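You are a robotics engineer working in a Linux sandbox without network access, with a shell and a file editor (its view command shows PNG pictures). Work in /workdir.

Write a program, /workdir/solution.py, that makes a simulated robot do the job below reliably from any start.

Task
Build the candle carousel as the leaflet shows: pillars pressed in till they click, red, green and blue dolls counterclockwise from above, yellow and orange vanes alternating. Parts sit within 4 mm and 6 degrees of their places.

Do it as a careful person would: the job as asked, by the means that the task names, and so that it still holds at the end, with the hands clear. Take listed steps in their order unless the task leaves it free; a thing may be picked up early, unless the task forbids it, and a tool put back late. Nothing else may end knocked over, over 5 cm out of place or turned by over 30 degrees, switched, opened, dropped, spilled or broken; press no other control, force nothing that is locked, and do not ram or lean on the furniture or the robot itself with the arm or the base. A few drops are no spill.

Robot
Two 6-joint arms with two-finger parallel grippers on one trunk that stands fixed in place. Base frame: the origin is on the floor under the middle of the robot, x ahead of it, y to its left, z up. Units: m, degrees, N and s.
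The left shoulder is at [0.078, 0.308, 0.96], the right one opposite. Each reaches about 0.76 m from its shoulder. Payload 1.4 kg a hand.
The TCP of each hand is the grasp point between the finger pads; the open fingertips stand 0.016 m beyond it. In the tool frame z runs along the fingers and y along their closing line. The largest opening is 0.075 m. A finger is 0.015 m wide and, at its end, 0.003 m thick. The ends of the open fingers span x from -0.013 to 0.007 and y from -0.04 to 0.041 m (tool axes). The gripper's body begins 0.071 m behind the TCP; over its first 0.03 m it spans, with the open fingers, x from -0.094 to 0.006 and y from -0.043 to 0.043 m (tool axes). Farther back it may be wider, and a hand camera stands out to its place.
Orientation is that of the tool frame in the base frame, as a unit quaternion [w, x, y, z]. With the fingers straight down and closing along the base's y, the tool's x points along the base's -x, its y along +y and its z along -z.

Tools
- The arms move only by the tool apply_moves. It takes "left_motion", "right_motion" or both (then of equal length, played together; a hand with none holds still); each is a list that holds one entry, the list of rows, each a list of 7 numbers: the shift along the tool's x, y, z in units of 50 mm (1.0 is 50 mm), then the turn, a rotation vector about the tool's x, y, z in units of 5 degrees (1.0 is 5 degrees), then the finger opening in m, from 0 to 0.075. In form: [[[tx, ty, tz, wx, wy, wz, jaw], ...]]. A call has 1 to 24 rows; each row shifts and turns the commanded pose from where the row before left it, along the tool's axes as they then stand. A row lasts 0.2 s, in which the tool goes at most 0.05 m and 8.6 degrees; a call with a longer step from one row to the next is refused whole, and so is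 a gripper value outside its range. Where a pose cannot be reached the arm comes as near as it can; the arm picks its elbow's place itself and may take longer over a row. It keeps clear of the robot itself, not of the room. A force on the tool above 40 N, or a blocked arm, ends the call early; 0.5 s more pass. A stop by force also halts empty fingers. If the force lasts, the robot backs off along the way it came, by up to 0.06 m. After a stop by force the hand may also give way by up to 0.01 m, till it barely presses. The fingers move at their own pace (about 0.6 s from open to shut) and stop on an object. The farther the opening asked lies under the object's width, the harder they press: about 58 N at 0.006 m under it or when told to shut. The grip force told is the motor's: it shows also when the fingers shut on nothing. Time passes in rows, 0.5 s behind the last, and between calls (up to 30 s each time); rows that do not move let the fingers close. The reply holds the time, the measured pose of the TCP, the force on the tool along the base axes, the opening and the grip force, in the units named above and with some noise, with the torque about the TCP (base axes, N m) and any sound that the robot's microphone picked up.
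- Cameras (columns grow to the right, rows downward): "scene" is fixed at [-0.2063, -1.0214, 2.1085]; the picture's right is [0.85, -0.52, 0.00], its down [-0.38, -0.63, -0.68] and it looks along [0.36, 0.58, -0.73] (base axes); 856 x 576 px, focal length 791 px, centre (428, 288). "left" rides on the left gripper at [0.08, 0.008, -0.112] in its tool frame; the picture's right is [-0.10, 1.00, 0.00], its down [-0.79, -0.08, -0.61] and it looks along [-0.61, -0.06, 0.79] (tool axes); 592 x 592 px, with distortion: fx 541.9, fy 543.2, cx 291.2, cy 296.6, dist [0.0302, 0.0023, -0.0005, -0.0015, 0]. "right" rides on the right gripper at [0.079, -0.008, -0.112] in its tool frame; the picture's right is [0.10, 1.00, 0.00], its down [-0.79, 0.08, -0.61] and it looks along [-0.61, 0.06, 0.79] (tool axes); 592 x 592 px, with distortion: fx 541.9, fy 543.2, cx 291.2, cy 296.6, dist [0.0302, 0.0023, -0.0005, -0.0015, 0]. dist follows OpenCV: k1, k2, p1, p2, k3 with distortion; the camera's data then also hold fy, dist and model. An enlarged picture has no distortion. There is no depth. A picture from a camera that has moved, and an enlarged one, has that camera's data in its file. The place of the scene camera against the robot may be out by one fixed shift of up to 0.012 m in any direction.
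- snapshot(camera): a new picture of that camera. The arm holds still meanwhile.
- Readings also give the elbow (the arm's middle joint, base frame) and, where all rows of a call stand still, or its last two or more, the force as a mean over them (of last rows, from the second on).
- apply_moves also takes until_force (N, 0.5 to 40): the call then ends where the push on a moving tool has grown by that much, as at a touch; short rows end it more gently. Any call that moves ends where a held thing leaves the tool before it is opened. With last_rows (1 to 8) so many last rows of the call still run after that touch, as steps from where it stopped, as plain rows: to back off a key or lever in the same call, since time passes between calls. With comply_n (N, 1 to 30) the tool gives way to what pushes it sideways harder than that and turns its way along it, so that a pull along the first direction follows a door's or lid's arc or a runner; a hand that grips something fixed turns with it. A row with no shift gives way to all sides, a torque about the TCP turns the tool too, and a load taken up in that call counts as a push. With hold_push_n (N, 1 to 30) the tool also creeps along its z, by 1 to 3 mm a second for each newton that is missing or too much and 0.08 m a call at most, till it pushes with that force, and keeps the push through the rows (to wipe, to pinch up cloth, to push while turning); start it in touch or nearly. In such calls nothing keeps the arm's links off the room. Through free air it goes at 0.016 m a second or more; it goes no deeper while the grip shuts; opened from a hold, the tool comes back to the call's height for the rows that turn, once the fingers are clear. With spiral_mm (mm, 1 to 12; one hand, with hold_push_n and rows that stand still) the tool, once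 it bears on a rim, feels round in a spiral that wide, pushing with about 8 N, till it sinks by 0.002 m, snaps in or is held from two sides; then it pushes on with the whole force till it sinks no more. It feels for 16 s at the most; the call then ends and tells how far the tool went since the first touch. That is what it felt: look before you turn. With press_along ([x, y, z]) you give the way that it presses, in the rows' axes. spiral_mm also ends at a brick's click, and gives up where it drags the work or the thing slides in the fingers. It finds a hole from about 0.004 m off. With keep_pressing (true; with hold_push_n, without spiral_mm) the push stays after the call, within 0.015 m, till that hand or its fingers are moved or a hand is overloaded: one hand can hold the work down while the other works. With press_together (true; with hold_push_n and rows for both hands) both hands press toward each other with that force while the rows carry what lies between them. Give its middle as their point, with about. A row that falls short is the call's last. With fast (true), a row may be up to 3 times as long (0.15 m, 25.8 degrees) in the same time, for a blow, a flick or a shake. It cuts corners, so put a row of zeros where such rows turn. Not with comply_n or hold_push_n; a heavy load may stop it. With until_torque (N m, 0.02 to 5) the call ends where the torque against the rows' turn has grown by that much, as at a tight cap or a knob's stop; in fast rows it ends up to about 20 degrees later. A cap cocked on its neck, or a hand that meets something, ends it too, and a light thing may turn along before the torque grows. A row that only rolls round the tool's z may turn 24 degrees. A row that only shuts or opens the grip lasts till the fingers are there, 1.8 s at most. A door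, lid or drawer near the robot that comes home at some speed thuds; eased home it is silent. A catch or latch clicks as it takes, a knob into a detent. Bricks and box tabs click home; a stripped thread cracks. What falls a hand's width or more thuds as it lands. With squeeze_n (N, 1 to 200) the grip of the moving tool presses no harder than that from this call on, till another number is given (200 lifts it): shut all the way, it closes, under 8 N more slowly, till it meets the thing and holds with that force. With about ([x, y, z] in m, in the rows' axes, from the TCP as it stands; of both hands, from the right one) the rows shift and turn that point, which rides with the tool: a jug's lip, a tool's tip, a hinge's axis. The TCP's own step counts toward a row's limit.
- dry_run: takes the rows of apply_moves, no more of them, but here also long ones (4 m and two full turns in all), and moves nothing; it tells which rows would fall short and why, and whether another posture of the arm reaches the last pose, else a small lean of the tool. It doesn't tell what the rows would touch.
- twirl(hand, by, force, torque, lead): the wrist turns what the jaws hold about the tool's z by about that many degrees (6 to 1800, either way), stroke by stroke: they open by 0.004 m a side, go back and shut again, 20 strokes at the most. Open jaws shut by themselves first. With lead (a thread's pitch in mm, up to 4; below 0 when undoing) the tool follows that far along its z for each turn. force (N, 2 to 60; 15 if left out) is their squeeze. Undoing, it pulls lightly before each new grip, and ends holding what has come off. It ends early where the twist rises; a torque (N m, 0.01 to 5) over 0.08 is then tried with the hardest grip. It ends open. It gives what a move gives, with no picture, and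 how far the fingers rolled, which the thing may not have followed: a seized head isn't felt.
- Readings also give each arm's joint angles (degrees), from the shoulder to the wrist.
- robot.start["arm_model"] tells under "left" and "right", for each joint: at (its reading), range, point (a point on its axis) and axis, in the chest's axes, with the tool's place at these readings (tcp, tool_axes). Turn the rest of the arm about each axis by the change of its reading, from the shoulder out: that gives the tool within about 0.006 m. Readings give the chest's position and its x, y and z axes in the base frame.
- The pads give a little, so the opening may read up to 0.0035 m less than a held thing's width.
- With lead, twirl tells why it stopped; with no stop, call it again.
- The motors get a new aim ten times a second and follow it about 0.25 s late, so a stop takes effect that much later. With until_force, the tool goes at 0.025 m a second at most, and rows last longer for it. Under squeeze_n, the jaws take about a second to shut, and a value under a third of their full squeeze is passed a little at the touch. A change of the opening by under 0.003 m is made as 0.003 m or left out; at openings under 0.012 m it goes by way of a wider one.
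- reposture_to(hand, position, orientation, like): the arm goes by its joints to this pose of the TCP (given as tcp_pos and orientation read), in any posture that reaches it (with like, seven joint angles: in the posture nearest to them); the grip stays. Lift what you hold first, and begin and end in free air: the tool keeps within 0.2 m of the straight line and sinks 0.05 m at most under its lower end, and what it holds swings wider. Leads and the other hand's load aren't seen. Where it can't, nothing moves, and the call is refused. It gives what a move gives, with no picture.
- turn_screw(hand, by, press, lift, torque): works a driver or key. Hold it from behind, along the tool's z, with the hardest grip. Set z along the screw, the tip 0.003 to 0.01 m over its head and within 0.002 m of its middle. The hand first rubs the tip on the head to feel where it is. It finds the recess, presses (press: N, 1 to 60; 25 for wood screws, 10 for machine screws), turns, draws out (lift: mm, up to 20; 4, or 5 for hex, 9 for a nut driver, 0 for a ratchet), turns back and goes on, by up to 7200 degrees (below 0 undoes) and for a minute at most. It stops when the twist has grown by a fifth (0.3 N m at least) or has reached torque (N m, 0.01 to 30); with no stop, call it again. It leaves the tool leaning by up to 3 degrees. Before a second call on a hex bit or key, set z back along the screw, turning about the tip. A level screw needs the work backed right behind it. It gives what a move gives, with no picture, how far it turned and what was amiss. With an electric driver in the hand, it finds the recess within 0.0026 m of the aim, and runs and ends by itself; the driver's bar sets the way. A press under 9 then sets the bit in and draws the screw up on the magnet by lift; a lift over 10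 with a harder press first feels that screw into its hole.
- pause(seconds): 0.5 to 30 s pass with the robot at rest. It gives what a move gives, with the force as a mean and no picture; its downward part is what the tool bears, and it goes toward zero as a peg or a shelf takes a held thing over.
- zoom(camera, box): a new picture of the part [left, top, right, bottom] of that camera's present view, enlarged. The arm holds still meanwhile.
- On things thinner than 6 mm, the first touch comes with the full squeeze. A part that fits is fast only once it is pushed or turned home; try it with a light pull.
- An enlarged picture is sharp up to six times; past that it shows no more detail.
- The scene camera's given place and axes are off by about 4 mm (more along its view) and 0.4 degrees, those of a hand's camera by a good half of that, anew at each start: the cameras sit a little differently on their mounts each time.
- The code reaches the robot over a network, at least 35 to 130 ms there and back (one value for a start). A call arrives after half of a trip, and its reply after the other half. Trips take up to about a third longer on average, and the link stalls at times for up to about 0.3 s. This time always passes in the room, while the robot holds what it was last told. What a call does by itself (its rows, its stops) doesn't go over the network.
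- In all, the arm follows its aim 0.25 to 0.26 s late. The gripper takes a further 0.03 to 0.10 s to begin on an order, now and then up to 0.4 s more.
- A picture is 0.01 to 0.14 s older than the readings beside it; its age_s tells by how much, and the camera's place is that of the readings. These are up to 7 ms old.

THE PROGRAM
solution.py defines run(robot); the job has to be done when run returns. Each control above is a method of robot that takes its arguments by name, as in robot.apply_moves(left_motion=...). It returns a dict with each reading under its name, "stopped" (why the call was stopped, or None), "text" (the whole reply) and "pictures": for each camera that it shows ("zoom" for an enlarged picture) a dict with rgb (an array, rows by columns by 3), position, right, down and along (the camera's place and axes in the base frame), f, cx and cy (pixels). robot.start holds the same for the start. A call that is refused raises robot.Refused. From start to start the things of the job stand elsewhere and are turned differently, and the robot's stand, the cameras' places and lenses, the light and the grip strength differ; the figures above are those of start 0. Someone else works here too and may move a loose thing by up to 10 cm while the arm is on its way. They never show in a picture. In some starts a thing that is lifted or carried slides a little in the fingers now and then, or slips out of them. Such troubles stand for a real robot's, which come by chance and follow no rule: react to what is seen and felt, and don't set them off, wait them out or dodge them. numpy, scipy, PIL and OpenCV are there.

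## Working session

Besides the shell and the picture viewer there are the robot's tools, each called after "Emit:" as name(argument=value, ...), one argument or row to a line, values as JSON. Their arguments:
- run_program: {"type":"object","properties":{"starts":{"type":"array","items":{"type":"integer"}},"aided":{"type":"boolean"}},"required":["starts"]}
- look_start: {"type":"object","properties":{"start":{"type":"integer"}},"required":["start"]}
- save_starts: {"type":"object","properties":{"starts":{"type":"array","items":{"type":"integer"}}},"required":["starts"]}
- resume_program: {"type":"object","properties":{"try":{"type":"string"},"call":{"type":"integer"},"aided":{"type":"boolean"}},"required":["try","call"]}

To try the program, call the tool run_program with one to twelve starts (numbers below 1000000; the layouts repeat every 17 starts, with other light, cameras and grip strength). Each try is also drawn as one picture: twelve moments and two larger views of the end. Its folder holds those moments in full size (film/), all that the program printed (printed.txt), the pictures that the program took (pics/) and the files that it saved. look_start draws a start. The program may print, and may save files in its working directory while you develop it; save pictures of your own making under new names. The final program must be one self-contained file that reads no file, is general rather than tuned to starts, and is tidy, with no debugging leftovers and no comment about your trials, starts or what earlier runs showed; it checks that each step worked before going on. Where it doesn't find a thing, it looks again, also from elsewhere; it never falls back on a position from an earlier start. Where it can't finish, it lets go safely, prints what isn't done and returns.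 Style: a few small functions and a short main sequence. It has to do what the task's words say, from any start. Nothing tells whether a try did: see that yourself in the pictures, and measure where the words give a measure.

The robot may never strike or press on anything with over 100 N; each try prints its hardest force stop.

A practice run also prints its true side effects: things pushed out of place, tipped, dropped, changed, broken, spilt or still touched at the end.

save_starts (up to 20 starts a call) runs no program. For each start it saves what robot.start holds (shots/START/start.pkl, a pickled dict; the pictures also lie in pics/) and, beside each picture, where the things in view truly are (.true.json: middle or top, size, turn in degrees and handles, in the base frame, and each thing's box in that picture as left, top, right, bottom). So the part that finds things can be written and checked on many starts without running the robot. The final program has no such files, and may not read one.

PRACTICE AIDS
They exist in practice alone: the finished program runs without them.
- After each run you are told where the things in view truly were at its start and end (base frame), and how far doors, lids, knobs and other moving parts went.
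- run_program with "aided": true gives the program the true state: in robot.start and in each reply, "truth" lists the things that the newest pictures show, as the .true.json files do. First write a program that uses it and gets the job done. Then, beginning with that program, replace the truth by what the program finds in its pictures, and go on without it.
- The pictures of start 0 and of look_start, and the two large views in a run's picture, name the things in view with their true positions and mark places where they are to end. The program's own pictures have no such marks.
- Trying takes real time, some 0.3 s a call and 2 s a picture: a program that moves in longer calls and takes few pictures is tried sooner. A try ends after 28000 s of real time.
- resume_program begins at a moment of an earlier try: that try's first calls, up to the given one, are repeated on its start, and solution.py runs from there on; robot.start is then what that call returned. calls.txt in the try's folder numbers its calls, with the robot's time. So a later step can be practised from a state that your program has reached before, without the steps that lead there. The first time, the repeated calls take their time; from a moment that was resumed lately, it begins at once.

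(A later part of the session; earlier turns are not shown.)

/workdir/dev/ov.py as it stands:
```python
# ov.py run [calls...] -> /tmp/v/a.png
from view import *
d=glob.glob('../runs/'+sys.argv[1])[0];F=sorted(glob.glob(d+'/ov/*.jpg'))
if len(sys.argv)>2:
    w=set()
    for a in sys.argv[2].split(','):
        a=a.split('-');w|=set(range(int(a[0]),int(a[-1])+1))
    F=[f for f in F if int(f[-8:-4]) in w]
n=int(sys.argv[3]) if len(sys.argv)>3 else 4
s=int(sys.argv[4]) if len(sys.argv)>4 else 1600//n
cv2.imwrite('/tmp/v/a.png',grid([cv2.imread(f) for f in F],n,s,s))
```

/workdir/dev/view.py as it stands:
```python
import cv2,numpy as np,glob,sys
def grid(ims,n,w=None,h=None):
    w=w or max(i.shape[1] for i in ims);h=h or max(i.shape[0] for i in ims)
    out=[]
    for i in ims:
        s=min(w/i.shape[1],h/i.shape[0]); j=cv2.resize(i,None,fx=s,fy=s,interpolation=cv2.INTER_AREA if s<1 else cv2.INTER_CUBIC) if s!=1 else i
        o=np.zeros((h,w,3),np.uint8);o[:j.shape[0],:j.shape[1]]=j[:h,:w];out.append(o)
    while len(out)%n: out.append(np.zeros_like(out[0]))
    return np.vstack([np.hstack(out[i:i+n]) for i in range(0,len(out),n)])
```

View /workdir/runs/027_start348/film.png

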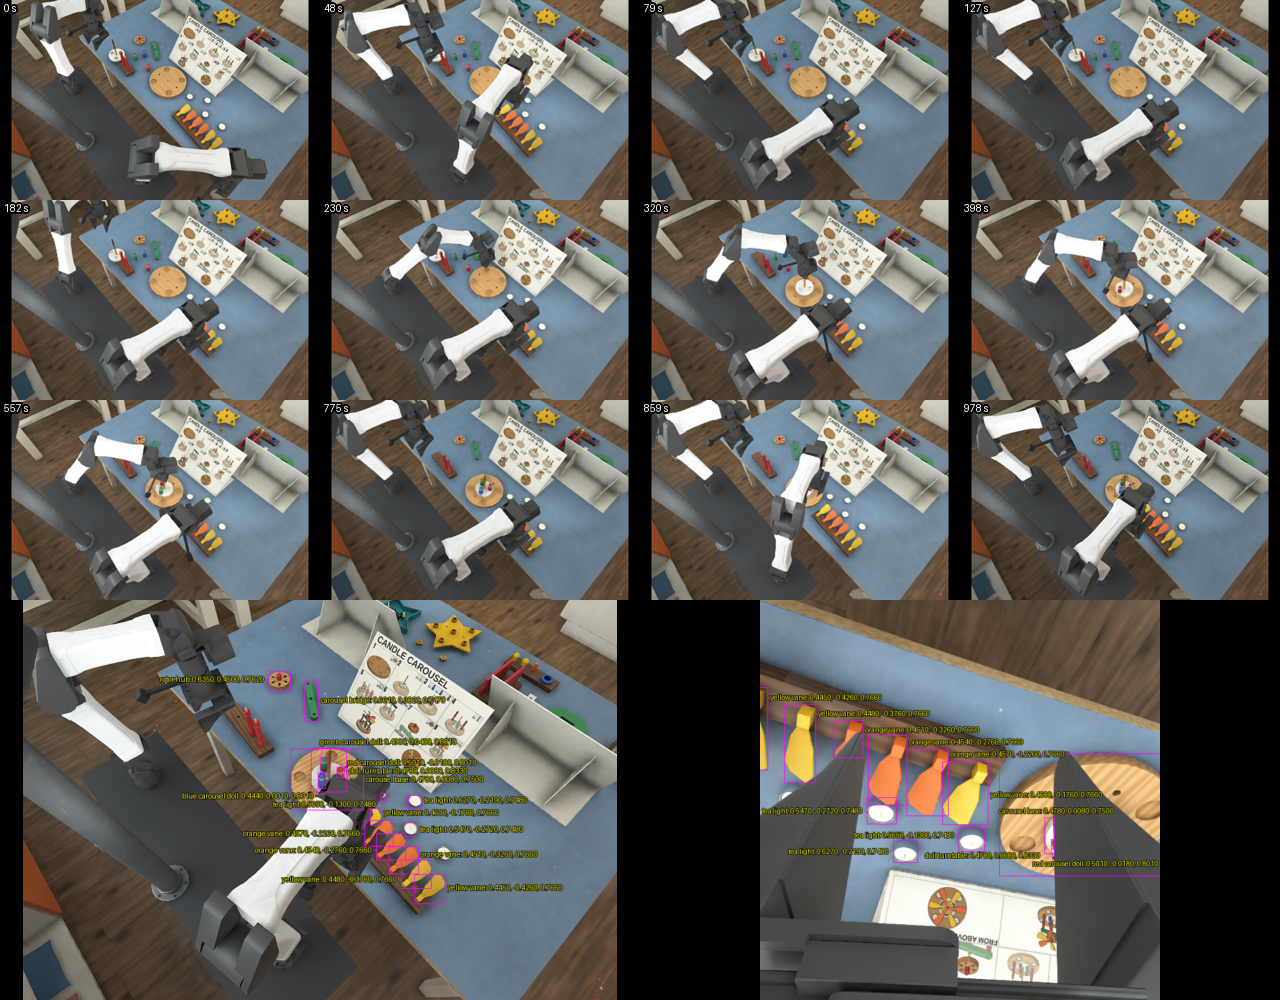

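```bash
cd /workdir/dev; sed -n 1,40p ../runs/027_start348/log.txt | grep -v ' J ' | cut -c1-260; python3 ov.py 027_start348 1-26 4 450
```

```text
   2    5.0 survey
   2    5.0  travel left
   4    8.6  travel left
   4    8.6     fits finger:0.75 base:0.82 base:0.83 holder:0.21 holder:0.14 holder:0.20 holder:0.12 holder:0.13 holder:0.19 holder:0.09 holder:0.13 holder:0.12 holder:0.16 holder:0.09 holder:0.12 holder:0.15 holder:0.15 holder:0.11 holder:0.11 holder:0.13 hol
   6   13.9  travel left
   6   13.9     fits finger:0.77 base:0.82 reddol:0.81 bridge:0.21 bridge:0.21 bridge:0.94 bridge:0.95 greend:0.71 greend:0.72 bluedo:0.74 bluedo:0.73 tealig:0.31 tealig:0.25 tealig:0.17 tealig:0.31 tealig:0.25 tealig:0.17 tealig:0.31 tealig:0.25 tealig:0.17 t
   8   17.7  travel right
   8   17.7     fits finger:0.78 bridge:0.94 greend:0.35 bluedo:0.77 rack:0.23 rack:0.12 rack:0.13 rack:0.13 rack:0.10 rack:0.12 rack:0.10 rack:0.07 rack:0.08 hub:0.90 hub:0.89 tealig:0.37 tealig:0.40 tealig:0.38 tealig:0.38 tealig:0.37 tealig:0.39 tealig:0.37
  10   23.5  travel right
  10   23.5     fits finger:0.78 base:0.83 holder:0.14 holder:0.14 holder:0.13 holder:0.17 holder:0.16 holder:0.15 holder:0.14 holder:0.14 holder:0.18 holder:0.11 holder:0.13 holder:0.14 tealig:0.73 tealig:0.71 tealig:0.15 tealig:0.23 tealig:0.17 tealig:0.15 t
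  12   27.8  travel right
  12   27.8     fits finger:0.77 tealig:0.80 holder:0.04 holder:0.05 holder:0.06 holder:0.05 holder:0.06 holder:0.07 holder:0.08 holder:0.11 holder:0.13 rack:0.09 tealig:0.77 tealig:0.78 tealig:0.80 tealig:0.79 tealig:0.77 tealig:0.77
  14   31.5  travel left
  14   31.5     fits finger:0.76 tealig:0.80 tealig:0.78 tealig:0.69 holder:0.10 holder:0.07 holder:0.11 holder:0.09 holder:0.13 holder:0.07 holder:0.15 holder:0.12 holder:0.17 rack:0.70 rack:0.70 rack:0.65 rack:0.70 rack:0.56 rack:0.57 rack:0.12 rack:0.11
  16   35.8  travel left
  16   35.8     fits finger:0.78 base:0.82 bridge:0.93 greend:0.76 reddol:0.80 bluedo:0.77 tealig:0.75 holder:0.24 holder:0.15 holder:0.16 holder:0.15 holder:0.18 holder:0.13 holder:0.14 holder:0.24 holder:0.15 holder:0.18 holder:0.22
  18   40.1  travel left
  18   40.1     fits finger:0.78 greend:0.79 holder:0.63 holder:0.64 holder:0.81 holder:0.81 holder:0.45 holder:0.45 holder:0.43 holder:0.44 holder:0.39 holder:0.42 holder:0.68 holder:0.68
  20   44.3  travel right
  20   44.3     fits finger:0.77 base:0.83 reddol:0.88 greend:0.72 holder:0.16 holder:0.15 holder:0.15 holder:0.13 holder:0.17 holder:0.13 holder:0.12 holder:0.20 holder:0.16 holder:0.14 holder:0.15 holder:0.16
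  22   48.1  travel right
  22   48.1     fits finger:0.78 base:0.82 vane:0.83 vane:0.93 vane:0.82 rack:0.66 tealig:0.72 tealig:0.72 tealig:0.67 holder:0.19 holder:0.11 holder:0.12 holder:0.08 holder:0.13 holder:0.12 holder:0.10 holder:0.15 holder:0.11 holder:0.11 holder:0.10 holder:0.
  24   52.6  travel right
  24   52.6     fits finger:0.80 vane:0.89 vane:0.89 tealig:0.78
  26   56.0  FAILED not found: holder
  26   56.0 TROUBLE Failed not found: holder
```

View /tmp/v/a.png

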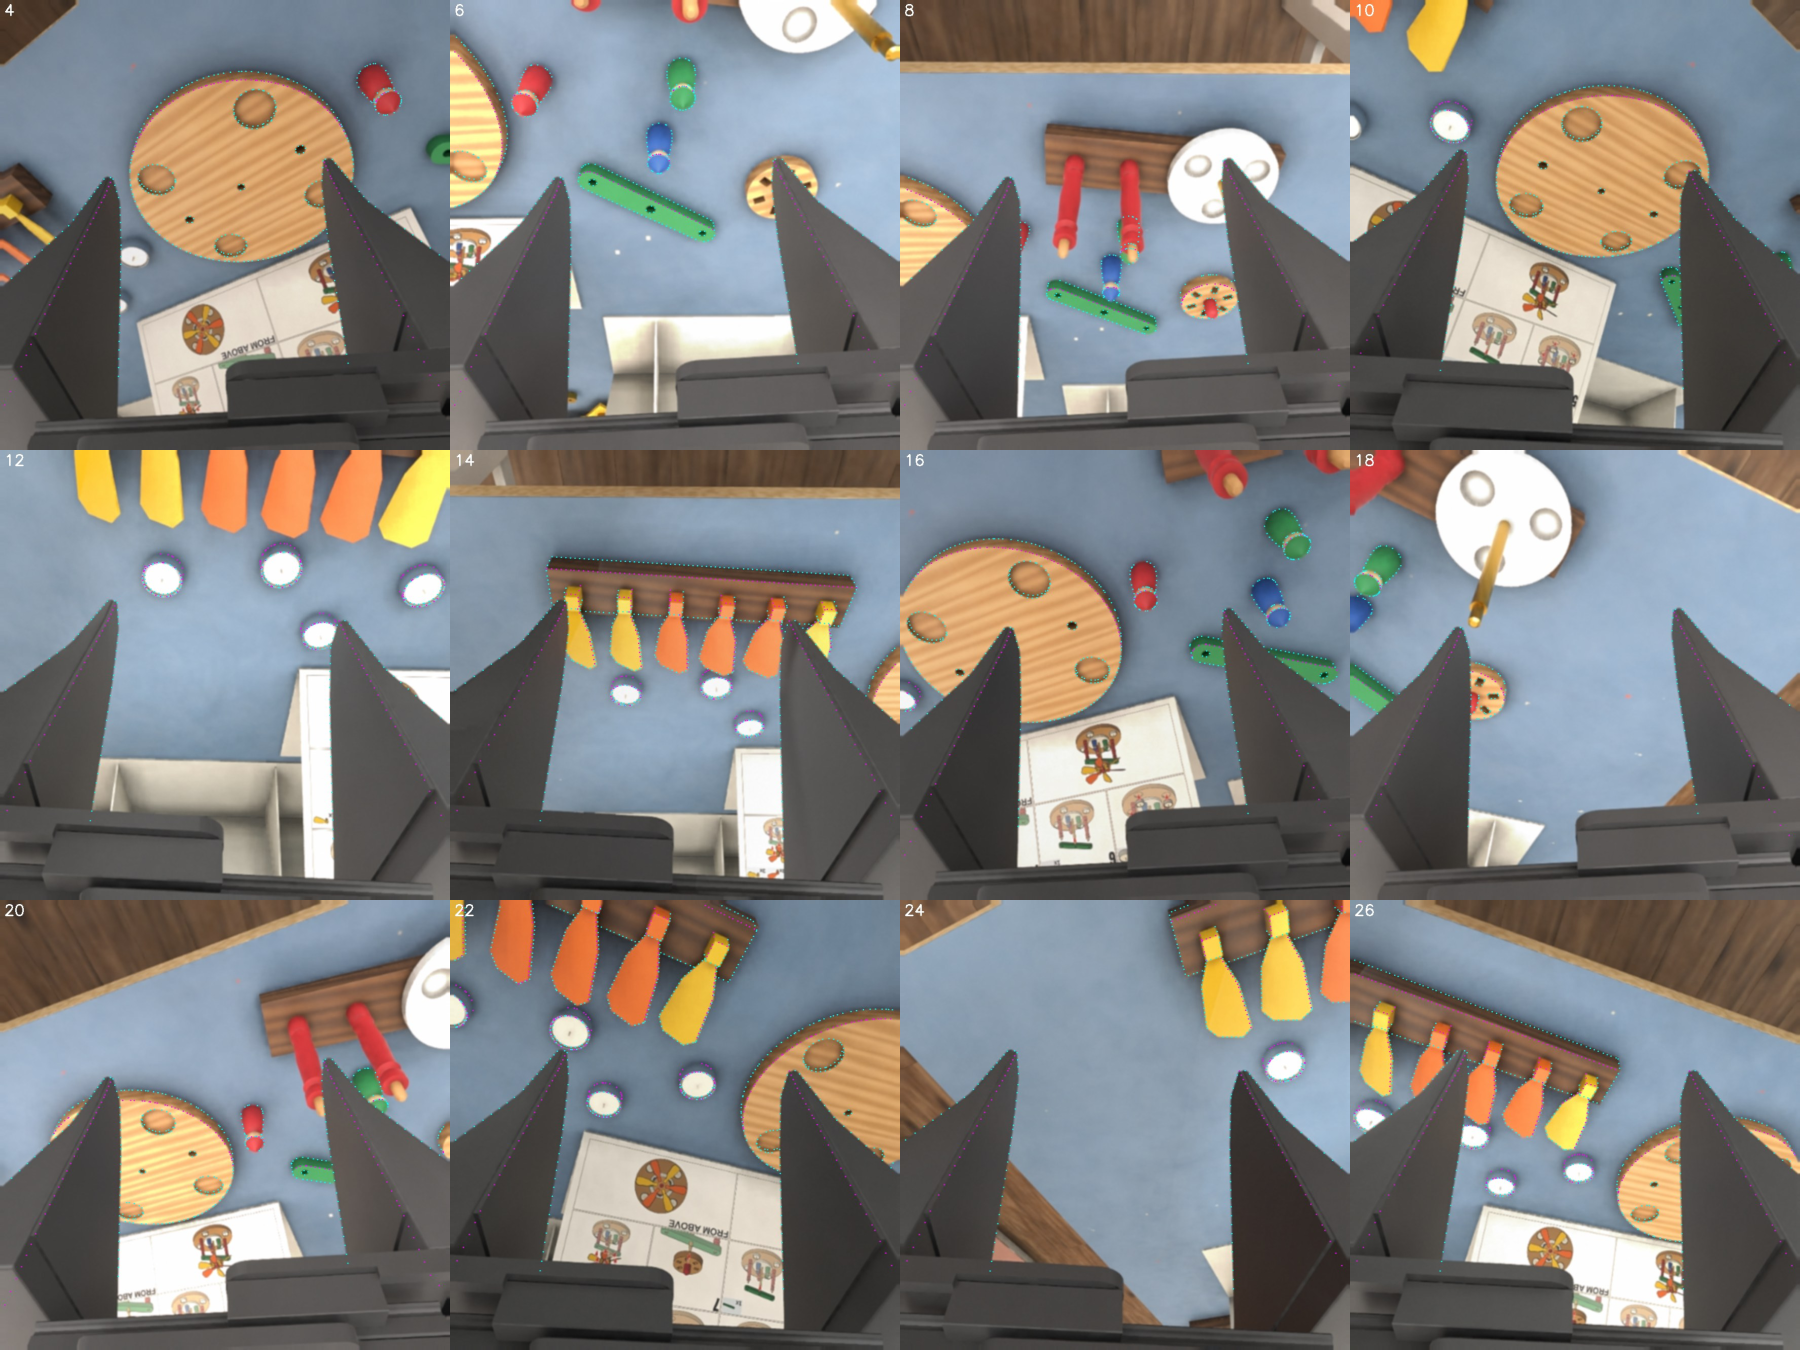

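```bash
cd /workdir/dev; awk '$1>=96 && $1<=160' ../runs/027_start348/log.txt | grep -v ' J ' | grep -E 'holder|TROUB|pick|reach' | sed -E 's/(tealig|rack|base):[0-9.]+ //g' | cut -c1-330; awk '$1>=232 && $1<=252' ../runs/027_start348/log.txt | cut -c1-200;  awk '$1>=322 && $1<=330' ../runs/027_start348/log.txt | cut -c1-200; awk '$1>=360 && $1<=392' ../runs/027_start348/log.txt | grep -v ' J ' | cut -c1-260
```

```text
 104  205.9     fits finger:0.77 bridge:0.94 pillar:0.10 holder:0.05 turnta:0.92 greend:0.72 reddol:0.82 bluedo:0.76
 106  209.2     fits finger:0.80 turnta:0.80 bridge:0.94 pillar:0.07 pillar:0.04 holder:0.09 greend:0.39 bluedo:0.78 hub:0.94
 113  220.3   reach left base
 128  249.5   reach right base
 145  282.2 pick left turntable
 145  282.2  reach left turntable
 149  293.1     fits bridge:0.92 greend:0.83 pillar:0.04 holder:0.08 bluedo:0.79 hub:0.89 turnta:0.89
 151  296.2     fits greend:0.83 bridge:0.94 holder:0.09 bluedo:0.82 hub:0.87 turnta:0.86
 153  298.7     fits greend:0.85 bridge:0.93 pillar:0.04 holder:0.08 bluedo:0.83 hub:0.87 turnta:0.89
 155  301.2     fits greend:0.86 bridge:0.93 holder:0.08 hub:0.86 bluedo:0.81 turnta:0.89
 233  421.2          J [ -5  26  -6 -20 -21  -3] [-1  1 -1  1 -1 -1] 0
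 234  422.9          J [  5  11  -1 -24 -21   6] [ 0 -1  0  1  1  0] 0
 234  422.9   let_go left
 236  427.2          J [ -1 -13  68 -34 -17 -34] [-1 -1 -1  1 -1 -1] None
 237  427.2    left to go [ 0.  0. -0.] -0.17332116881408885
 237  427.2   plan (np.int64(0), np.int64(0), np.int64(0), np.int64(10)) 10.85837010493272
 237  427.2 pick left green doll
 237  427.2  reach left green doll
 237  427.2   travel left
 237  427.2      fits base:0.85 rack:0.68 yellow:0.73 tealig:0.78 tealig:0.78 orange:0.69 orange:0.65 turnta:0.89
 239  435.2          J [ -26 -166 -259 -768  -34  142] [ 0  1  1 -1  1  0] None
 240  436.0    FAILED the left arm was stopped on its way
 240  436.0   FAILED the left arm was stopped on its way
 240  436.0  FAILED the left arm was stopped on its way
 240  436.0 TROUBLE Failed the left arm was stopped on its way
 240  436.0 recover
 240  436.0  travel left
 241  440.5         J [ -33 -133  -39   55    3    3] [ 1 -1 -1  1 -1 -1] None
 242  442.1   plan (np.int64(0), np.int64(0), np.int64(3), np.int64(10)) 9.990423262575701
 242  442.1 pick left green doll
 242  442.1  reach left green doll
 242  442.1   travel left
 244  449.7          J [ -20    1   15 -147  178  -63] [ 1  1  1 -1  1  1] None
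 245  449.7     fits pillar:0.13 holder:0.11 bluedo:0.38 bridge:0.10 hub:0.60 greend:0.82
 246  452.9         J [23  4 -7 29 23  8] [-1  1 -1 -1 -1 -1] None
 247  452.9      miss [  2.   -2.7 -27.2] [0.1 0.1 0.3] z 16.7
 247  452.9     fits holder:0.10 bridge:0.01 pillar:0.18 hub:0.51 greend:0.46 greend:0.46 greend:0.46 greend:0.46
 248  455.5         J [ 32  13 -19  15 -94  15] [-1  1 -1 -1 -1 -1] None
 249  455.5   FAILED the green doll is not where it should be
 249  455.5  FAILED the green doll is not where it should be
 249  455.5 TROUBLE Failed the green doll is not where it should be
 249  455.5 recover
 249  455.5  travel left
 249  455.5     fits bridge:0.01 holder:0.06 greend:0.02 greend:0.02 greend:0.02 greend:0.04
 251  464.6         J [-42 -30   1 102 -46 -38] [-1 -1 -1  1 -1 -1] None
 252  466.1  survey
 252  466.1   travel left
 322  578.3          J [ 12  56 -56 -54 -75  -3] [ 0 -1  1  1  1  0] 0
 322  578.3   let_go left
 324  582.6          J [-12  37 -40  25  -2   3] [-1 -1 -1  1 -1 -1] None
 325  582.6    left to go [0. 0. 0.] 0.5159866255338139
 325  582.6   plan (np.int64(0), np.int64(0), np.int64(0), np.int64(10)) 10.93127235608965
 325  582.6 pick left blue doll
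 325  582.6  reach left blue doll
 325  582.6   travel left
 325  582.6      fits base:0.86 reddol:0.81 rack:0.79 tealig:0.76 yellow:0.75 orange:0.59 tealig:0.80 tealig:0.81 orange:0.58 tealig:0.72 orange:0.66 yellow:0.75 yellow:0.66 turnta:0.84
 326  590.3    STOPPED stopped in row 24 (left hand): the arm was blocked (hand on something outside); the commanded pose is now the measured one
 326  590.3    FAILED the left arm was stopped on its way
 326  590.3   FAILED the left arm was stopped on its way
 326  590.3  FAILED the left arm was stopped on its way
 326  590.3 TROUBLE Failed the left arm was stopped on its way
 326  590.3 recover
 326  590.3  travel left
 327  594.6         J [  39 -924  506 -806   99   66] [ 1 -1 -1  1 -1 -1] None
 328  595.4   FAILED the left arm was stopped on its way
 328  595.4  FAILED the left arm was stopped on its way
 328  595.4 TROUBLE Failed the left arm was stopped on its way
 328  595.4 recover
 328  595.4   plan (np.int64(0), np.int64(0), np.int64(3), np.int64(10)) 9.906375957803428
 328  595.4 pick left blue doll
 328  595.4  reach left blue doll
 328  595.4   travel left
 330  603.2          J [-24  84 -82   8 -16   0] [ 1  1  0 -1  1  1] None
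 360  644.5     sits [-0.1 -0.5 -0.3] [ 0.   0.1 -0. ]
 360  644.5   fits base:0.74 reddol:0.77 greend:0.76 turnta:0.64 bluedo:0.68
 361  646.7 CHECKPOINT 6 real 1206 cpu 135 pics 164
 361  646.7   plan (np.int64(0), np.int64(1), np.int64(2), np.int64(2)) 13.365123196378716
 361  646.7 pick left pillar
 361  646.7  reach left pillar
 361  646.7   travel left
 364  654.6   FAILED the pillar is not where it should be
 364  654.6  FAILED the pillar is not where it should be
 364  654.6 TROUBLE Failed the pillar is not where it should be
 364  654.6 recover
 364  654.6  travel left
 364  654.6     fits bridge:0.94 pillar:0.04 holder:0.03 hub:0.93 pillar:0.07 pillar:0.07 pillar:0.09 pillar:0.09 holder:0.03 holder:0.04 holder:0.09 holder:0.08
 366  661.5  survey
 366  661.5   travel left
 368  664.4   travel left
 368  664.4      fits finger:0.76 base:0.84 turnta:0.85 greend:0.69 bluedo:0.65 tealig:0.77 tealig:0.61 reddol:0.69 holder:0.18
 370  667.7   travel left
 370  667.7      fits finger:0.77 bridge:0.94 hub:0.92 holder:0.08
 372  670.9   travel right
 372  670.9      fits finger:0.79 bridge:0.93 hub:0.89 holder:0.16
 374  674.6   travel right
 374  674.6      fits finger:0.78 base:0.84 turnta:0.75 yellow:0.89 bluedo:0.72 reddol:0.80 tealig:0.76 greend:0.72 tealig:0.76 holder:0.25 holder:0.17
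 376  678.0   travel right
 376  678.0      fits finger:0.76 orange:0.92 orange:0.89 tealig:0.79 tealig:0.75 tealig:0.80 tealig:0.80
 378  681.2   travel left
 378  681.2      fits finger:0.78 rack:0.69 orange:0.81 orange:0.80 yellow:0.82 yellow:0.83 tealig:0.76 tealig:0.83 tealig:0.74
 380  684.5   travel left
 380  684.5      fits finger:0.75 base:0.83 turnta:0.74 bridge:0.93 bluedo:0.64 reddol:0.71 tealig:0.78 holder:0.38 holder:0.38 holder:0.23
 382  688.3   travel left
 382  688.3      fits finger:0.76 hub:0.91 holder:0.05
 384  691.9   travel right
 384  691.9      fits finger:0.78 base:0.83 greend:0.69
 386  695.1   travel right
 386  695.1      fits finger:0.76 base:0.82 turnta:0.73 yellow:0.92 orange:0.84 orange:0.82 tealig:0.77 tealig:0.71 tealig:0.75 bluedo:0.74 greend:0.76 holder:0.30 holder:0.18
 388  699.0   travel right
 388  699.0      fits finger:0.80 yellow:0.89 yellow:0.89 tealig:0.79
 390  702.5   FAILED not found: holder
 390  702.5  FAILED not found: holder
 390  702.5 TROUBLE Failed not found: holder
 390  702.5 recover
 390  702.5  travel left
 390  702.5     fits finger:0.77 base:0.86 rack:0.63 orange:0.75 yellow:0.90 orange:0.82 yellow:0.74 reddol:0.81 tealig:0.54 tealig:0.57 holder:0.29 holder:0.15
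 391  706.2  survey
 391  706.2   travel left
```

```bash
cd /workdir/dev; python3 ov.py 027_start348 98-106,148-153,249,364,372-376,382-386 4 450; ls ../runs/027_start348/ov | tr '\n' ' ' | cut -c1-1500
```

```text
0004.jpg 0006.jpg 0008.jpg 0010.jpg 0012.jpg 0014.jpg 0016.jpg 0018.jpg 0020.jpg 0022.jpg 0024.jpg 0026.jpg 0028.jpg 0030.jpg 0032.jpg 0034.jpg 0036.jpg 0038.jpg 0040.jpg 0042.jpg 0044.jpg 0046.jpg 0048.jpg 0050.jpg 0052.jpg 0054.jpg 0056.jpg 0058.jpg 0060.jpg 0062.jpg 0064.jpg 0066.jpg 0068.jpg 0070.jpg 0072.jpg 0074.jpg 0076.jpg 0078.jpg 0080.jpg 0082.jpg 0084.jpg 0086.jpg 0088.jpg 0090.jpg 0092.jpg 0094.jpg 0096.jpg 0098.jpg 0102.jpg 0104.jpg 0106.jpg 0108.jpg 0110.jpg 0112.jpg 0115.jpg 0117.jpg 0119.jpg 0121.jpg 0128.jpg 0132.jpg 0134.jpg 0136.jpg 0138.jpg 0144.jpg 0149.jpg 0151.jpg 0153.jpg 0155.jpg 0159.jpg 0162.jpg 0163.jpg 0165.jpg 0166.jpg 0168.jpg 0169.jpg 0171.jpg 0172.jpg 0174.jpg 0175.jpg 0177.jpg 0178.jpg 0180.jpg 0181.jpg 0184.jpg 0185.jpg 0189.jpg 0191.jpg 0193.jpg 0195.jpg 0199.jpg 0201.jpg 0202.jpg 0204.jpg 0205.jpg 0207.jpg 0208.jpg 0210.jpg 0211.jpg 0213.jpg 0214.jpg 0217.jpg 0218.jpg 0221.jpg 0223.jpg 0225.jpg 0227.jpg 0230.jpg 0237.jpg 0245.jpg 0247.jpg 0249.jpg 0254.jpg 0256.jpg 0258.jpg 0260.jpg 0262.jpg 0264.jpg 0266.jpg 0268.jpg 0270.jpg 0272.jpg 0276.jpg 0280.jpg 0281.jpg 0283.jpg 0284.jpg 0286.jpg 0287.jpg 0289.jpg 0290.jpg 0292.jpg 0293.jpg 0295.jpg 0296.jpg 0298.jpg 0299.jpg 0301.jpg 0302.jpg 0304.jpg 0305.jpg 0308.jpg 0309.jpg 0312.jpg 0314.jpg 0316.jpg 0318.jpg 0325.jpg 0331.jpg 0333.jpg 0335.jpg 0337.jpg 0341.jpg 0343.jpg 0344.jpg 0346.jpg 0347.jpg 0349.jpg 0350.jpg 0352.jpg 0353.jpg 0355.jpg 0356.jpg 0359.jpg 0360.jpg 0364.jpg 0368.jpg 0370.j
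```

View /tmp/v/a.png

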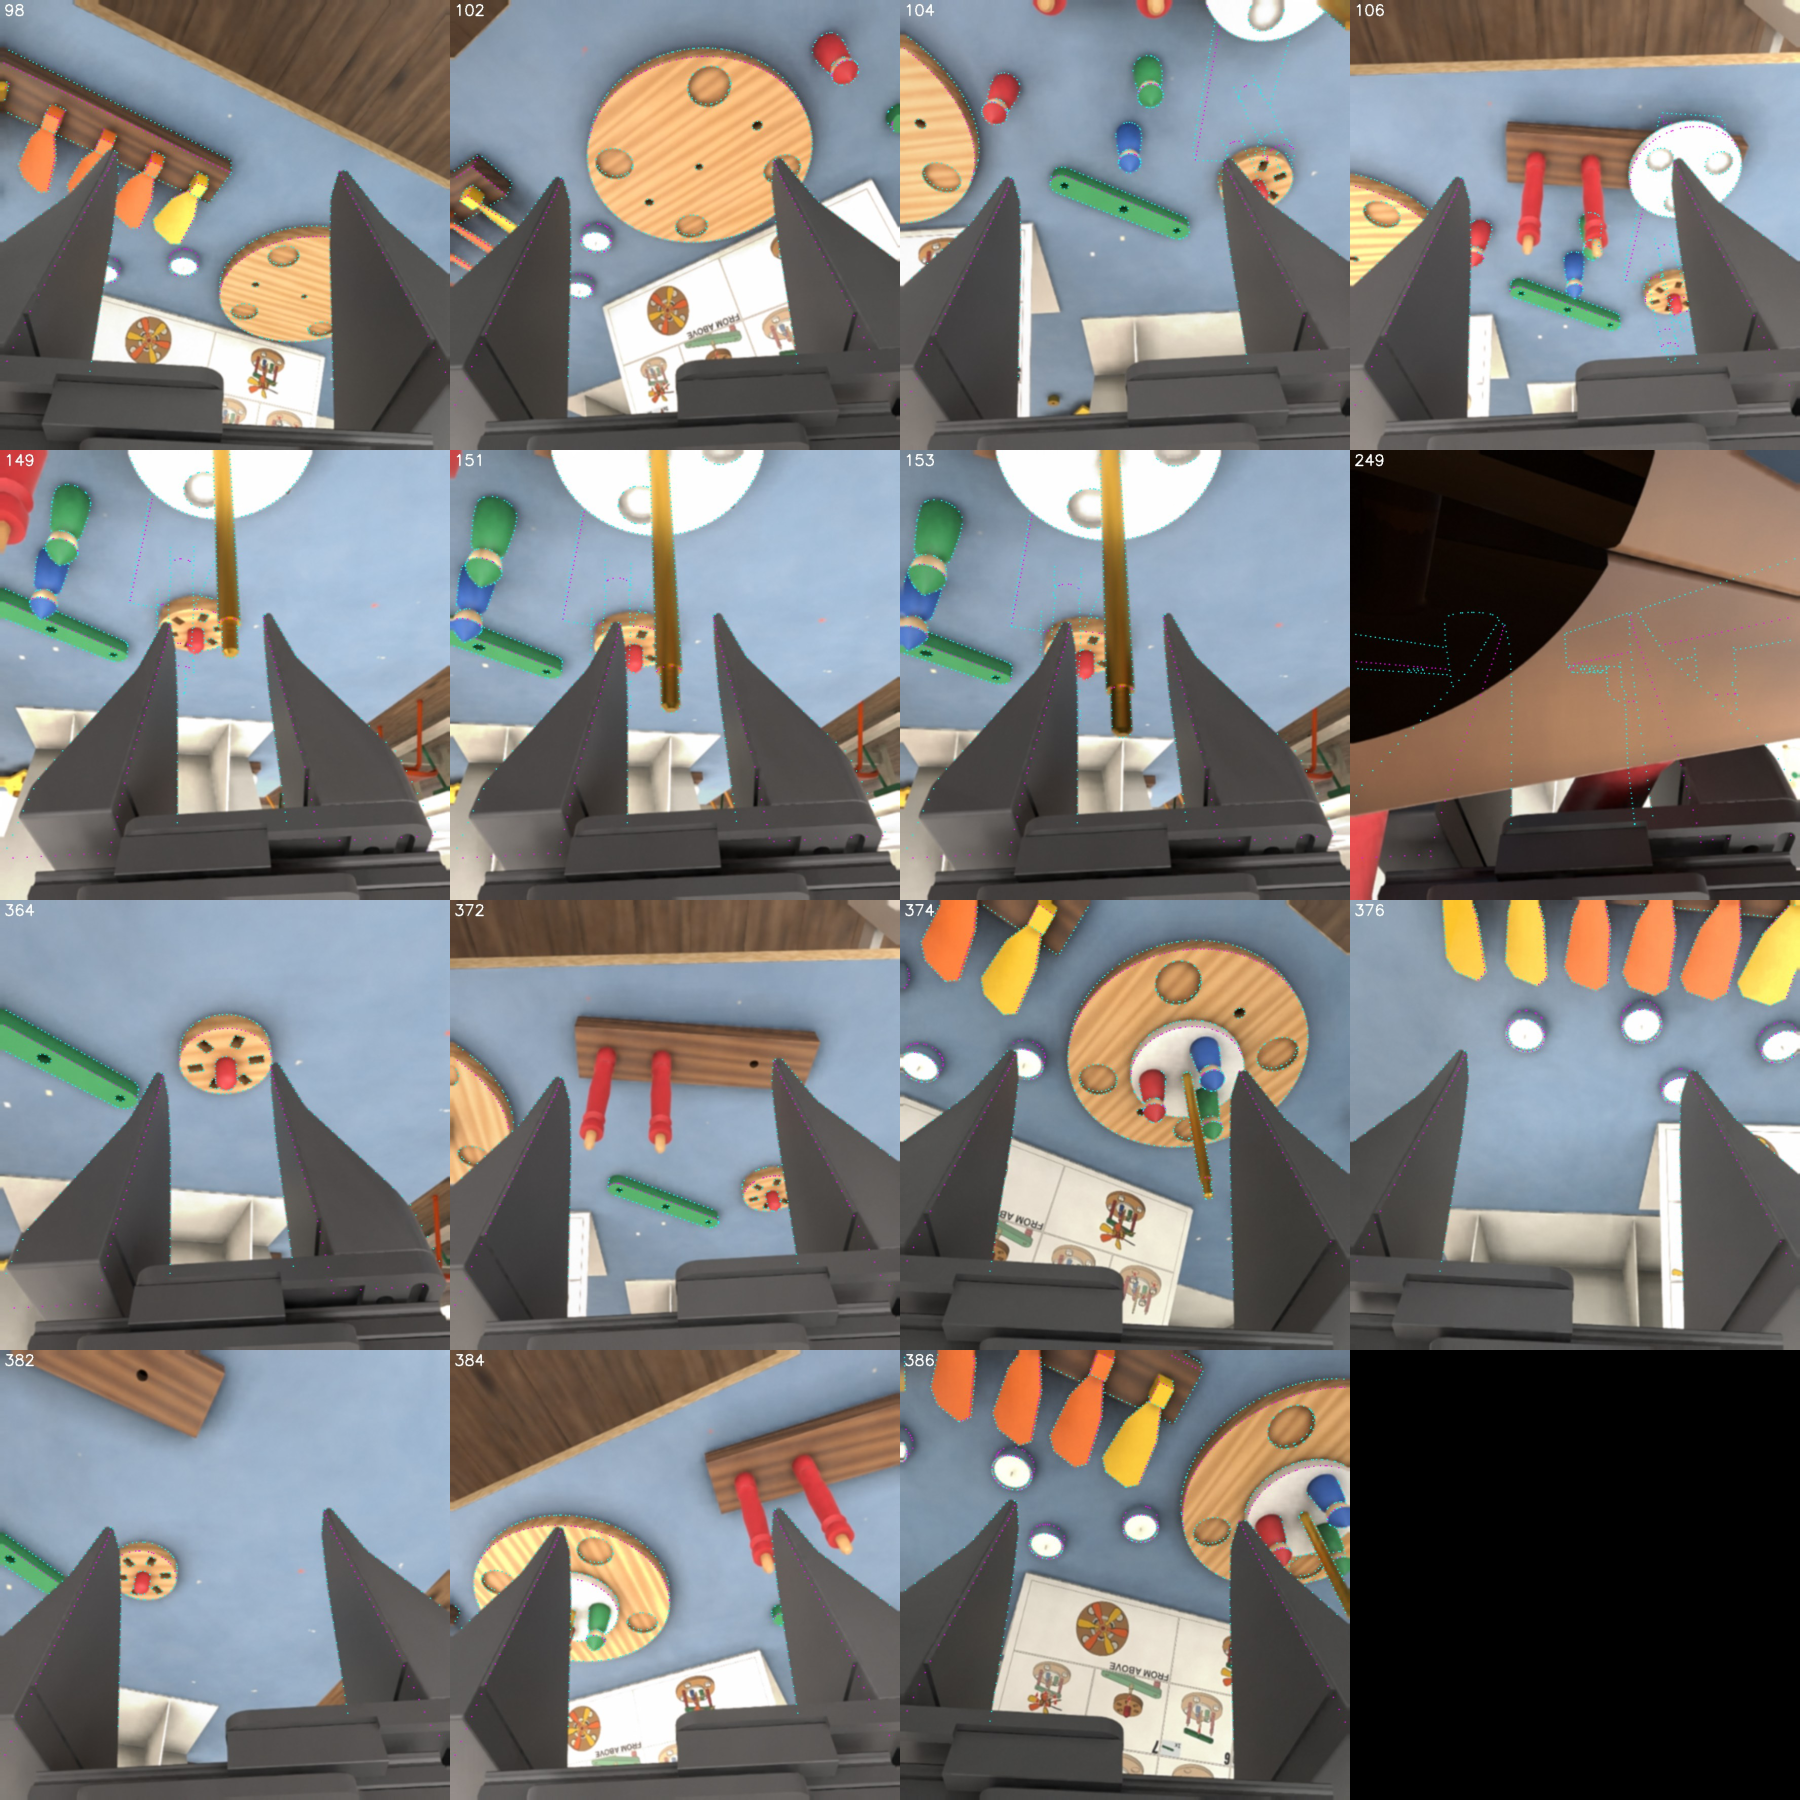

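```bash
cd /workdir/dev; awk '$1>=510 && $1<=575' ../runs/027_start344/log.txt | grep -v ' J ' | cut -c1-230; ls ../runs/027_start344/ov | awk -F. '$1>510 && $1<580' | tr '\n' ' '
```

```text
 510  828.0 CHECKPOINT 12 real 1719 cpu 173 pics 251
 510  828.0   plan None -1.0
 510  828.0 stroke bridge
 510  828.0    stroke 1 3 0 [np.int64(1), np.int64(9)] 9.052468924168423
 510  828.0    stroke 2 3 0 [np.int64(1), np.int64(9)] 9.052468924168423
 510  828.0    stroke 3 3 0 [np.int64(1), np.int64(8)] 9.048004481673804
 510  828.0  reach left bridge
 510  828.0   travel right
 512  833.3   travel left
 515  840.0   FAILED the bridge is not where it should be
 515  840.0  FAILED the bridge is not where it should be
 515  840.0 TROUBLE Failed the bridge is not where it should be
 515  840.0 recover
 515  840.0  travel left
 515  840.0     fits bridge:0.04 bridge:0.04 bridge:0.04 bridge:0.04 bridge:0.05
 517  848.0  survey
 517  848.0   travel left
 519  850.9   travel left
 519  850.9      fits finger:0.78 base:0.80 turnta:0.86 pillar:0.72 pillar:0.83 tealig:0.66 yellow:0.82 tealig:0.72 greend:0.70 bluedo:0.66 tealig:0.71 reddol:0.79 tealig:0.75 bridge:0.22 bridge:0.23 bridge:0.94 bridge:0.95 bridge
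 521  854.8   travel left
 521  854.8      fits finger:0.78 hub:0.94 bridge:0.44 holder:0.93
 523  857.8   travel right
 523  857.8      fits finger:0.77 holder:0.88 hub:0.92 tealig:0.78
 525  861.4   travel right
 525  861.4      fits finger:0.76 base:0.87 turnta:0.87 pillar:0.74 pillar:0.82 yellow:0.89 tealig:0.68 bluedo:0.74 tealig:0.80 reddol:0.80 bridge:0.28 tealig:0.74 tealig:0.63
 527  864.8   travel right
 527  864.8      fits finger:0.74
 529  867.9   plan (np.int64(0), np.int64(0), np.int64(0), np.int64(7)) 10.770184181147279
 529  867.9   plan (np.int64(0), np.int64(0), np.int64(0), np.int64(7)) 10.770184181147279
 529  867.9 pick left bridge
 529  867.9  reach left bridge
 529  867.9   travel left
 529  867.9      fits finger:0.76 rack:0.68 yellow:0.84 yellow:0.77 orange:0.84 orange:0.83 yellow:0.82 orange:0.87 tealig:0.90
 531  872.6     fits base:0.82 tealig:0.70 pillar:0.85 bridge:0.49 bridge:0.49 bridge:0.49 bridge:0.46
 533  875.8      miss [ -2.5  -0.7 -25.8] [ 0.4  0.3 -0. ] z 22.4
 533  875.8     fits base:0.87 bridge:0.48 bridge:0.48 bridge:0.49 bridge:0.49
 535  878.3      miss [ -0.1   0.4 -12.3] [-0.2 -0.1 -0.1] z 10.0
 535  878.3     fits base:0.87 bridge:0.46 bridge:0.46 bridge:0.45 bridge:0.48
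 537  881.0      miss [ 2.2 -1.4 -2.1] [ 0.2  0.3 -0.1] z 0.4
 537  881.0     fits bridge:0.42 bridge:0.42 bridge:0.42 bridge:0.42
 540  885.5      miss [-1.3  1.9  0. ] [-0.4 -0.3 -0.1] z 0.8
 540  885.5  grab left bridge
 540  885.5     fits base:0.86 bridge:0.43 bridge:0.43 bridge:0.46 bridge:0.45
 541  888.2      gap 25.2
 544  894.7 put_in left bridge
 544  894.7  travel right
 544  894.7     fits base:0.84 bridge:0.45 bridge:0.45 bridge:0.45 bridge:0.45
 545  899.8  travel left
 546  905.0  line_up left bridge
 547  905.0     fits turnta:- bridge:0.44 bridge:0.44 bridge:0.42 bridge:0.45
 548  905.0      hover [-1.4 -0.5 29.1] crooked 3.6 turns [0.0, 3.68, 0.0, -0.86, 0.4, 0.0] [3.6 1.3]
 548  905.0     fits pillar:0.83 greend:0.78 pillar:0.78 turnta:0.92 bridge:0.41 bridge:0.41 bridge:0.41 bridge:0.41
 550  909.0     fits turnta:- bridge:0.45 bridge:0.45 bridge:0.45 bridge:0.41
 551  909.0      hover [-0.4 -1.  19.3] crooked 0.6 turns [0.0, 2.43, 0.0, -0.45, 0.31, 0.0] [1.8 1. ]
 551  909.0     fits pillar:0.84 greend:0.79 pillar:0.79 turnta:0.92 bridge:0.40 bridge:0.40 bridge:0.40 bridge:0.41
 553  912.5     fits turnta:- bridge:0.44 bridge:0.44 bridge:0.42 bridge:0.42
 554  912.5      hover [ 1.2  0.6 20. ] crooked 0.7 turns [0.0, 2.43, 0.0, -0.28, -0.37, 0.0] [1.1 1.2]
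 554  912.5     fits pillar:0.83 greend:0.81 turnta:0.92 bridge:0.42 bridge:0.42 bridge:0.42 bridge:0.39
 556  916.1     fits turnta:- bridge:0.45 bridge:0.45 bridge:0.44 bridge:0.41
 557  916.1      hover [ 2.1 -2.2 20.7] crooked 0.7 turns [0.0, 2.44, 0.0, 0.23, 0.18, 0.0] [0.9 0.6]
 557  916.1     fits pillar:0.84 greend:0.80 turnta:0.92 bridge:0.42 bridge:0.42 bridge:0.43 bridge:0.40
 559  919.7     fits turnta:- bridge:0.44 bridge:0.44 bridge:0.44 bridge:0.45
 560  919.7      hover [ 2.  -1.1 20.9] crooked 0.7 turns [0.0, 2.48, 0.0, 0.06, -0.09, 0.0] [0.3 0.3]
 560  919.7    fits pillar:0.84 greend:0.81 pillar:0.80 turnta:0.92 bridge:0.43 bridge:0.43 bridge:0.41 bridge:0.43
 561  924.5     dipped [11.4 -5.8 44.3]
 562  924.5    fits turnta:- bridge:0.44 bridge:0.44 bridge:0.44 bridge:0.44
 563  924.5     seen [11.2 -5.6 44.9] [-2.3 -4.   0.2]
 563  924.5    fits pillar:0.84 greend:0.65 pillar:0.81 turnta:0.10 bridge:0.43 turnta:0.10 turnta:0.94 turnta:0.94 bridge:0.43 bridge:0.44 bridge:0.42
 564  927.8  line_up left bridge
 565  927.8     fits turnta:- bridge:0.46 bridge:0.46 bridge:0.43 bridge:0.45
 566  927.8      hover [12.6 -6.2 21.6] crooked 0.5 turns [0.0, 1.84, 0.0, 3.03, -0.7, 0.0] [12.3  2.2]
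 566  927.8     fits pillar:0.84 greend:0.80 turnta:0.92 bridge:0.43 bridge:0.43 bridge:0.42 bridge:0.40
 568  931.1     fits turnta:- bridge:0.45 bridge:0.45 bridge:0.43 bridge:0.44
 569  931.1      hover [ 8.1 -5.1 18.7] crooked 0.4 turns [0.0, 1.82, 0.0, 1.92, -0.14, 0.0] [7.8 0.4]
 569  931.1     fits pillar:0.83 greend:0.76 turnta:0.92 bridge:0.43 bridge:0.43 bridge:0.40 bridge:0.39
 571  934.5     fits turnta:- bridge:0.44 bridge:0.44 bridge:0.44 bridge:0.44
 572  934.5      hover [ 7.7 -4.  17.4] crooked 0.8 turns [0.0, 1.71, 0.0, 1.73, -0.35, 0.0] [7.1 1.1]
 572  934.5     fits pillar:0.83 greend:0.73 pillar:0.79 turnta:0.87 bridge:0.43 bridge:0.43 bridge:0.42 bridge:0.41
 574  938.2     fits turnta:- bridge:0.45 bridge:0.45 bridge:0.44 bridge:0.42
 575  938.2      hover [ 7.3 -4.1 17.5] crooked 1.6 turns [0.0, 1.77, 0.0, 1.62, -0.25, 0.0] [6.7 0.8]
 575  938.2     fits pillar:0.84 pillar:0.79 greend:0.73 turnta:0.82 bridge:0.42 bridge:0.42 bridge:0.41 bridge:0.41
0515.jpg 0519.jpg 0521.jpg 0523.jpg 0525.jpg 0527.jpg 0529.jpg 0531.jpg 0533.jpg 0535.jpg 0537.jpg 0540.jpg 0544.jpg 0547.jpg 0548.jpg 0550.jpg 0551.jpg 0553.jpg 0554.jpg 0556.jpg 0557.jpg 0559.jpg 0560.jpg 0562.jpg 0563.jpg 0565.jpg 0566.jpg 0568.jpg 0569.jpg 0571.jpg 0572.jpg 0574.jpg 0575.jpg 0577.jpg 0578.jpg 
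```

```bash
cd /workdir/dev; python3 ov.py 027_start344 515-525,531,537,544,559,560,562,563,1080 4 450; awk '$1>=1070 && $1<=1110' ../runs/027_start344/log.txt | grep -v ' J ' | cut -c1-230
```

```text
1070 1550.1  FAILED the bridge did not go in
1070 1550.1 TROUBLE Failed the bridge did not go in
1070 1550.1 recover
1070 1550.1  travel left
1071 1554.3  travel left
1072 1557.7  put_back left
1074 1563.8   let_go left
1076 1568.2  travel left
1078 1574.1   plan (np.int64(0), np.int64(0), np.int64(0), np.int64(11)) 6.334632308324839
1078 1574.1   plan (np.int64(0), np.int64(0), np.int64(0), np.int64(11)) 6.334632308324839
1078 1574.1 pick left bridge
1078 1574.1  reach left bridge
1078 1574.1   travel left
1080 1578.2   FAILED the bridge is not where it should be
1080 1578.2  FAILED the bridge is not where it should be
1080 1578.2 TROUBLE Failed the bridge is not where it should be
1080 1578.2 recover
1080 1578.2  travel left
1080 1578.2     fits base:0.88 pillar:0.87 tealig:0.74 bridge:0.40 bridge:0.40 bridge:0.40 bridge:0.41 bridge:0.17 bridge:0.17 bridge:0.88 bridge:0.88 bridge:0.17 bridge:0.88 bridge:0.88 bridge:0.11 bridge:0.58 bridge:0.88 bridge:
1082 1585.2  survey
1082 1585.2   travel left
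1084 1588.2   travel left
1084 1588.2      fits finger:0.77 base:0.81 turnta:0.75 pillar:0.71 pillar:0.81 tealig:0.61 yellow:0.82 tealig:0.66 greend:0.71 tealig:0.63 bluedo:0.66 reddol:0.77 tealig:0.64 bridge:0.17 bridge:0.20 bridge:0.65 bridge:0.65 bridge
1086 1592.1   travel left
1086 1592.1      fits finger:0.77 hub:0.93 bridge:0.60 holder:0.91
1088 1595.0   travel right
1088 1595.0      fits finger:0.79 holder:0.87 hub:0.91 bridge:0.69 tealig:0.78
1090 1599.2   travel right
1090 1599.2      fits finger:0.75 base:0.85 turnta:0.76 pillar:0.75 pillar:0.82 yellow:0.90 tealig:0.68 bluedo:0.73 tealig:0.76 reddol:0.79 tealig:0.70 tealig:0.73
1092 1602.6   travel right
1092 1602.6      fits finger:0.76
1094 1605.7   plan (np.int64(0), np.int64(0), np.int64(0), np.int64(4)) 5.450262295385408
1094 1605.7   plan (np.int64(0), np.int64(0), np.int64(0), np.int64(4)) 5.450262295385408
1094 1605.7 pick left bridge
1094 1605.7  reach left bridge
1094 1605.7   travel left
1094 1605.7      fits finger:0.76 rack:0.67 yellow:0.87 yellow:0.82 orange:0.81 orange:0.83 yellow:0.81 orange:0.84
1096 1610.2     fits base:0.81 tealig:0.72 tealig:0.81 bridge:0.67
1098 1613.4      miss [  1.1   1.5 -27.9] [ 0.  -0.3  0.3] z 25.0
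1098 1613.4     fits tealig:0.78 bridge:0.64
1100 1615.8      miss [ -7.4   1.7 -14.4] [-0.8 -0.7  0.2] z 16.1
1100 1615.8     fits bridge:0.72
1102 1618.5      miss [-2.7  2.1  0.1] [-0.4 -0.5  0.3] z 1.0
1102 1618.5     fits bridge:0.72
1105 1623.3      miss [-1.8  3.4 -1.1] [-0.3 -0.1 -0. ] z 1.7
1105 1623.3     fits bridge:0.74
1108 1628.0      miss [-0.8  1.6 -0.9] [0.  0.1 0. ] z 1.2
1108 1628.0  grab left bridge
1108 1628.0     fits bridge:0.75
1109 1630.6      gap 25.2
```

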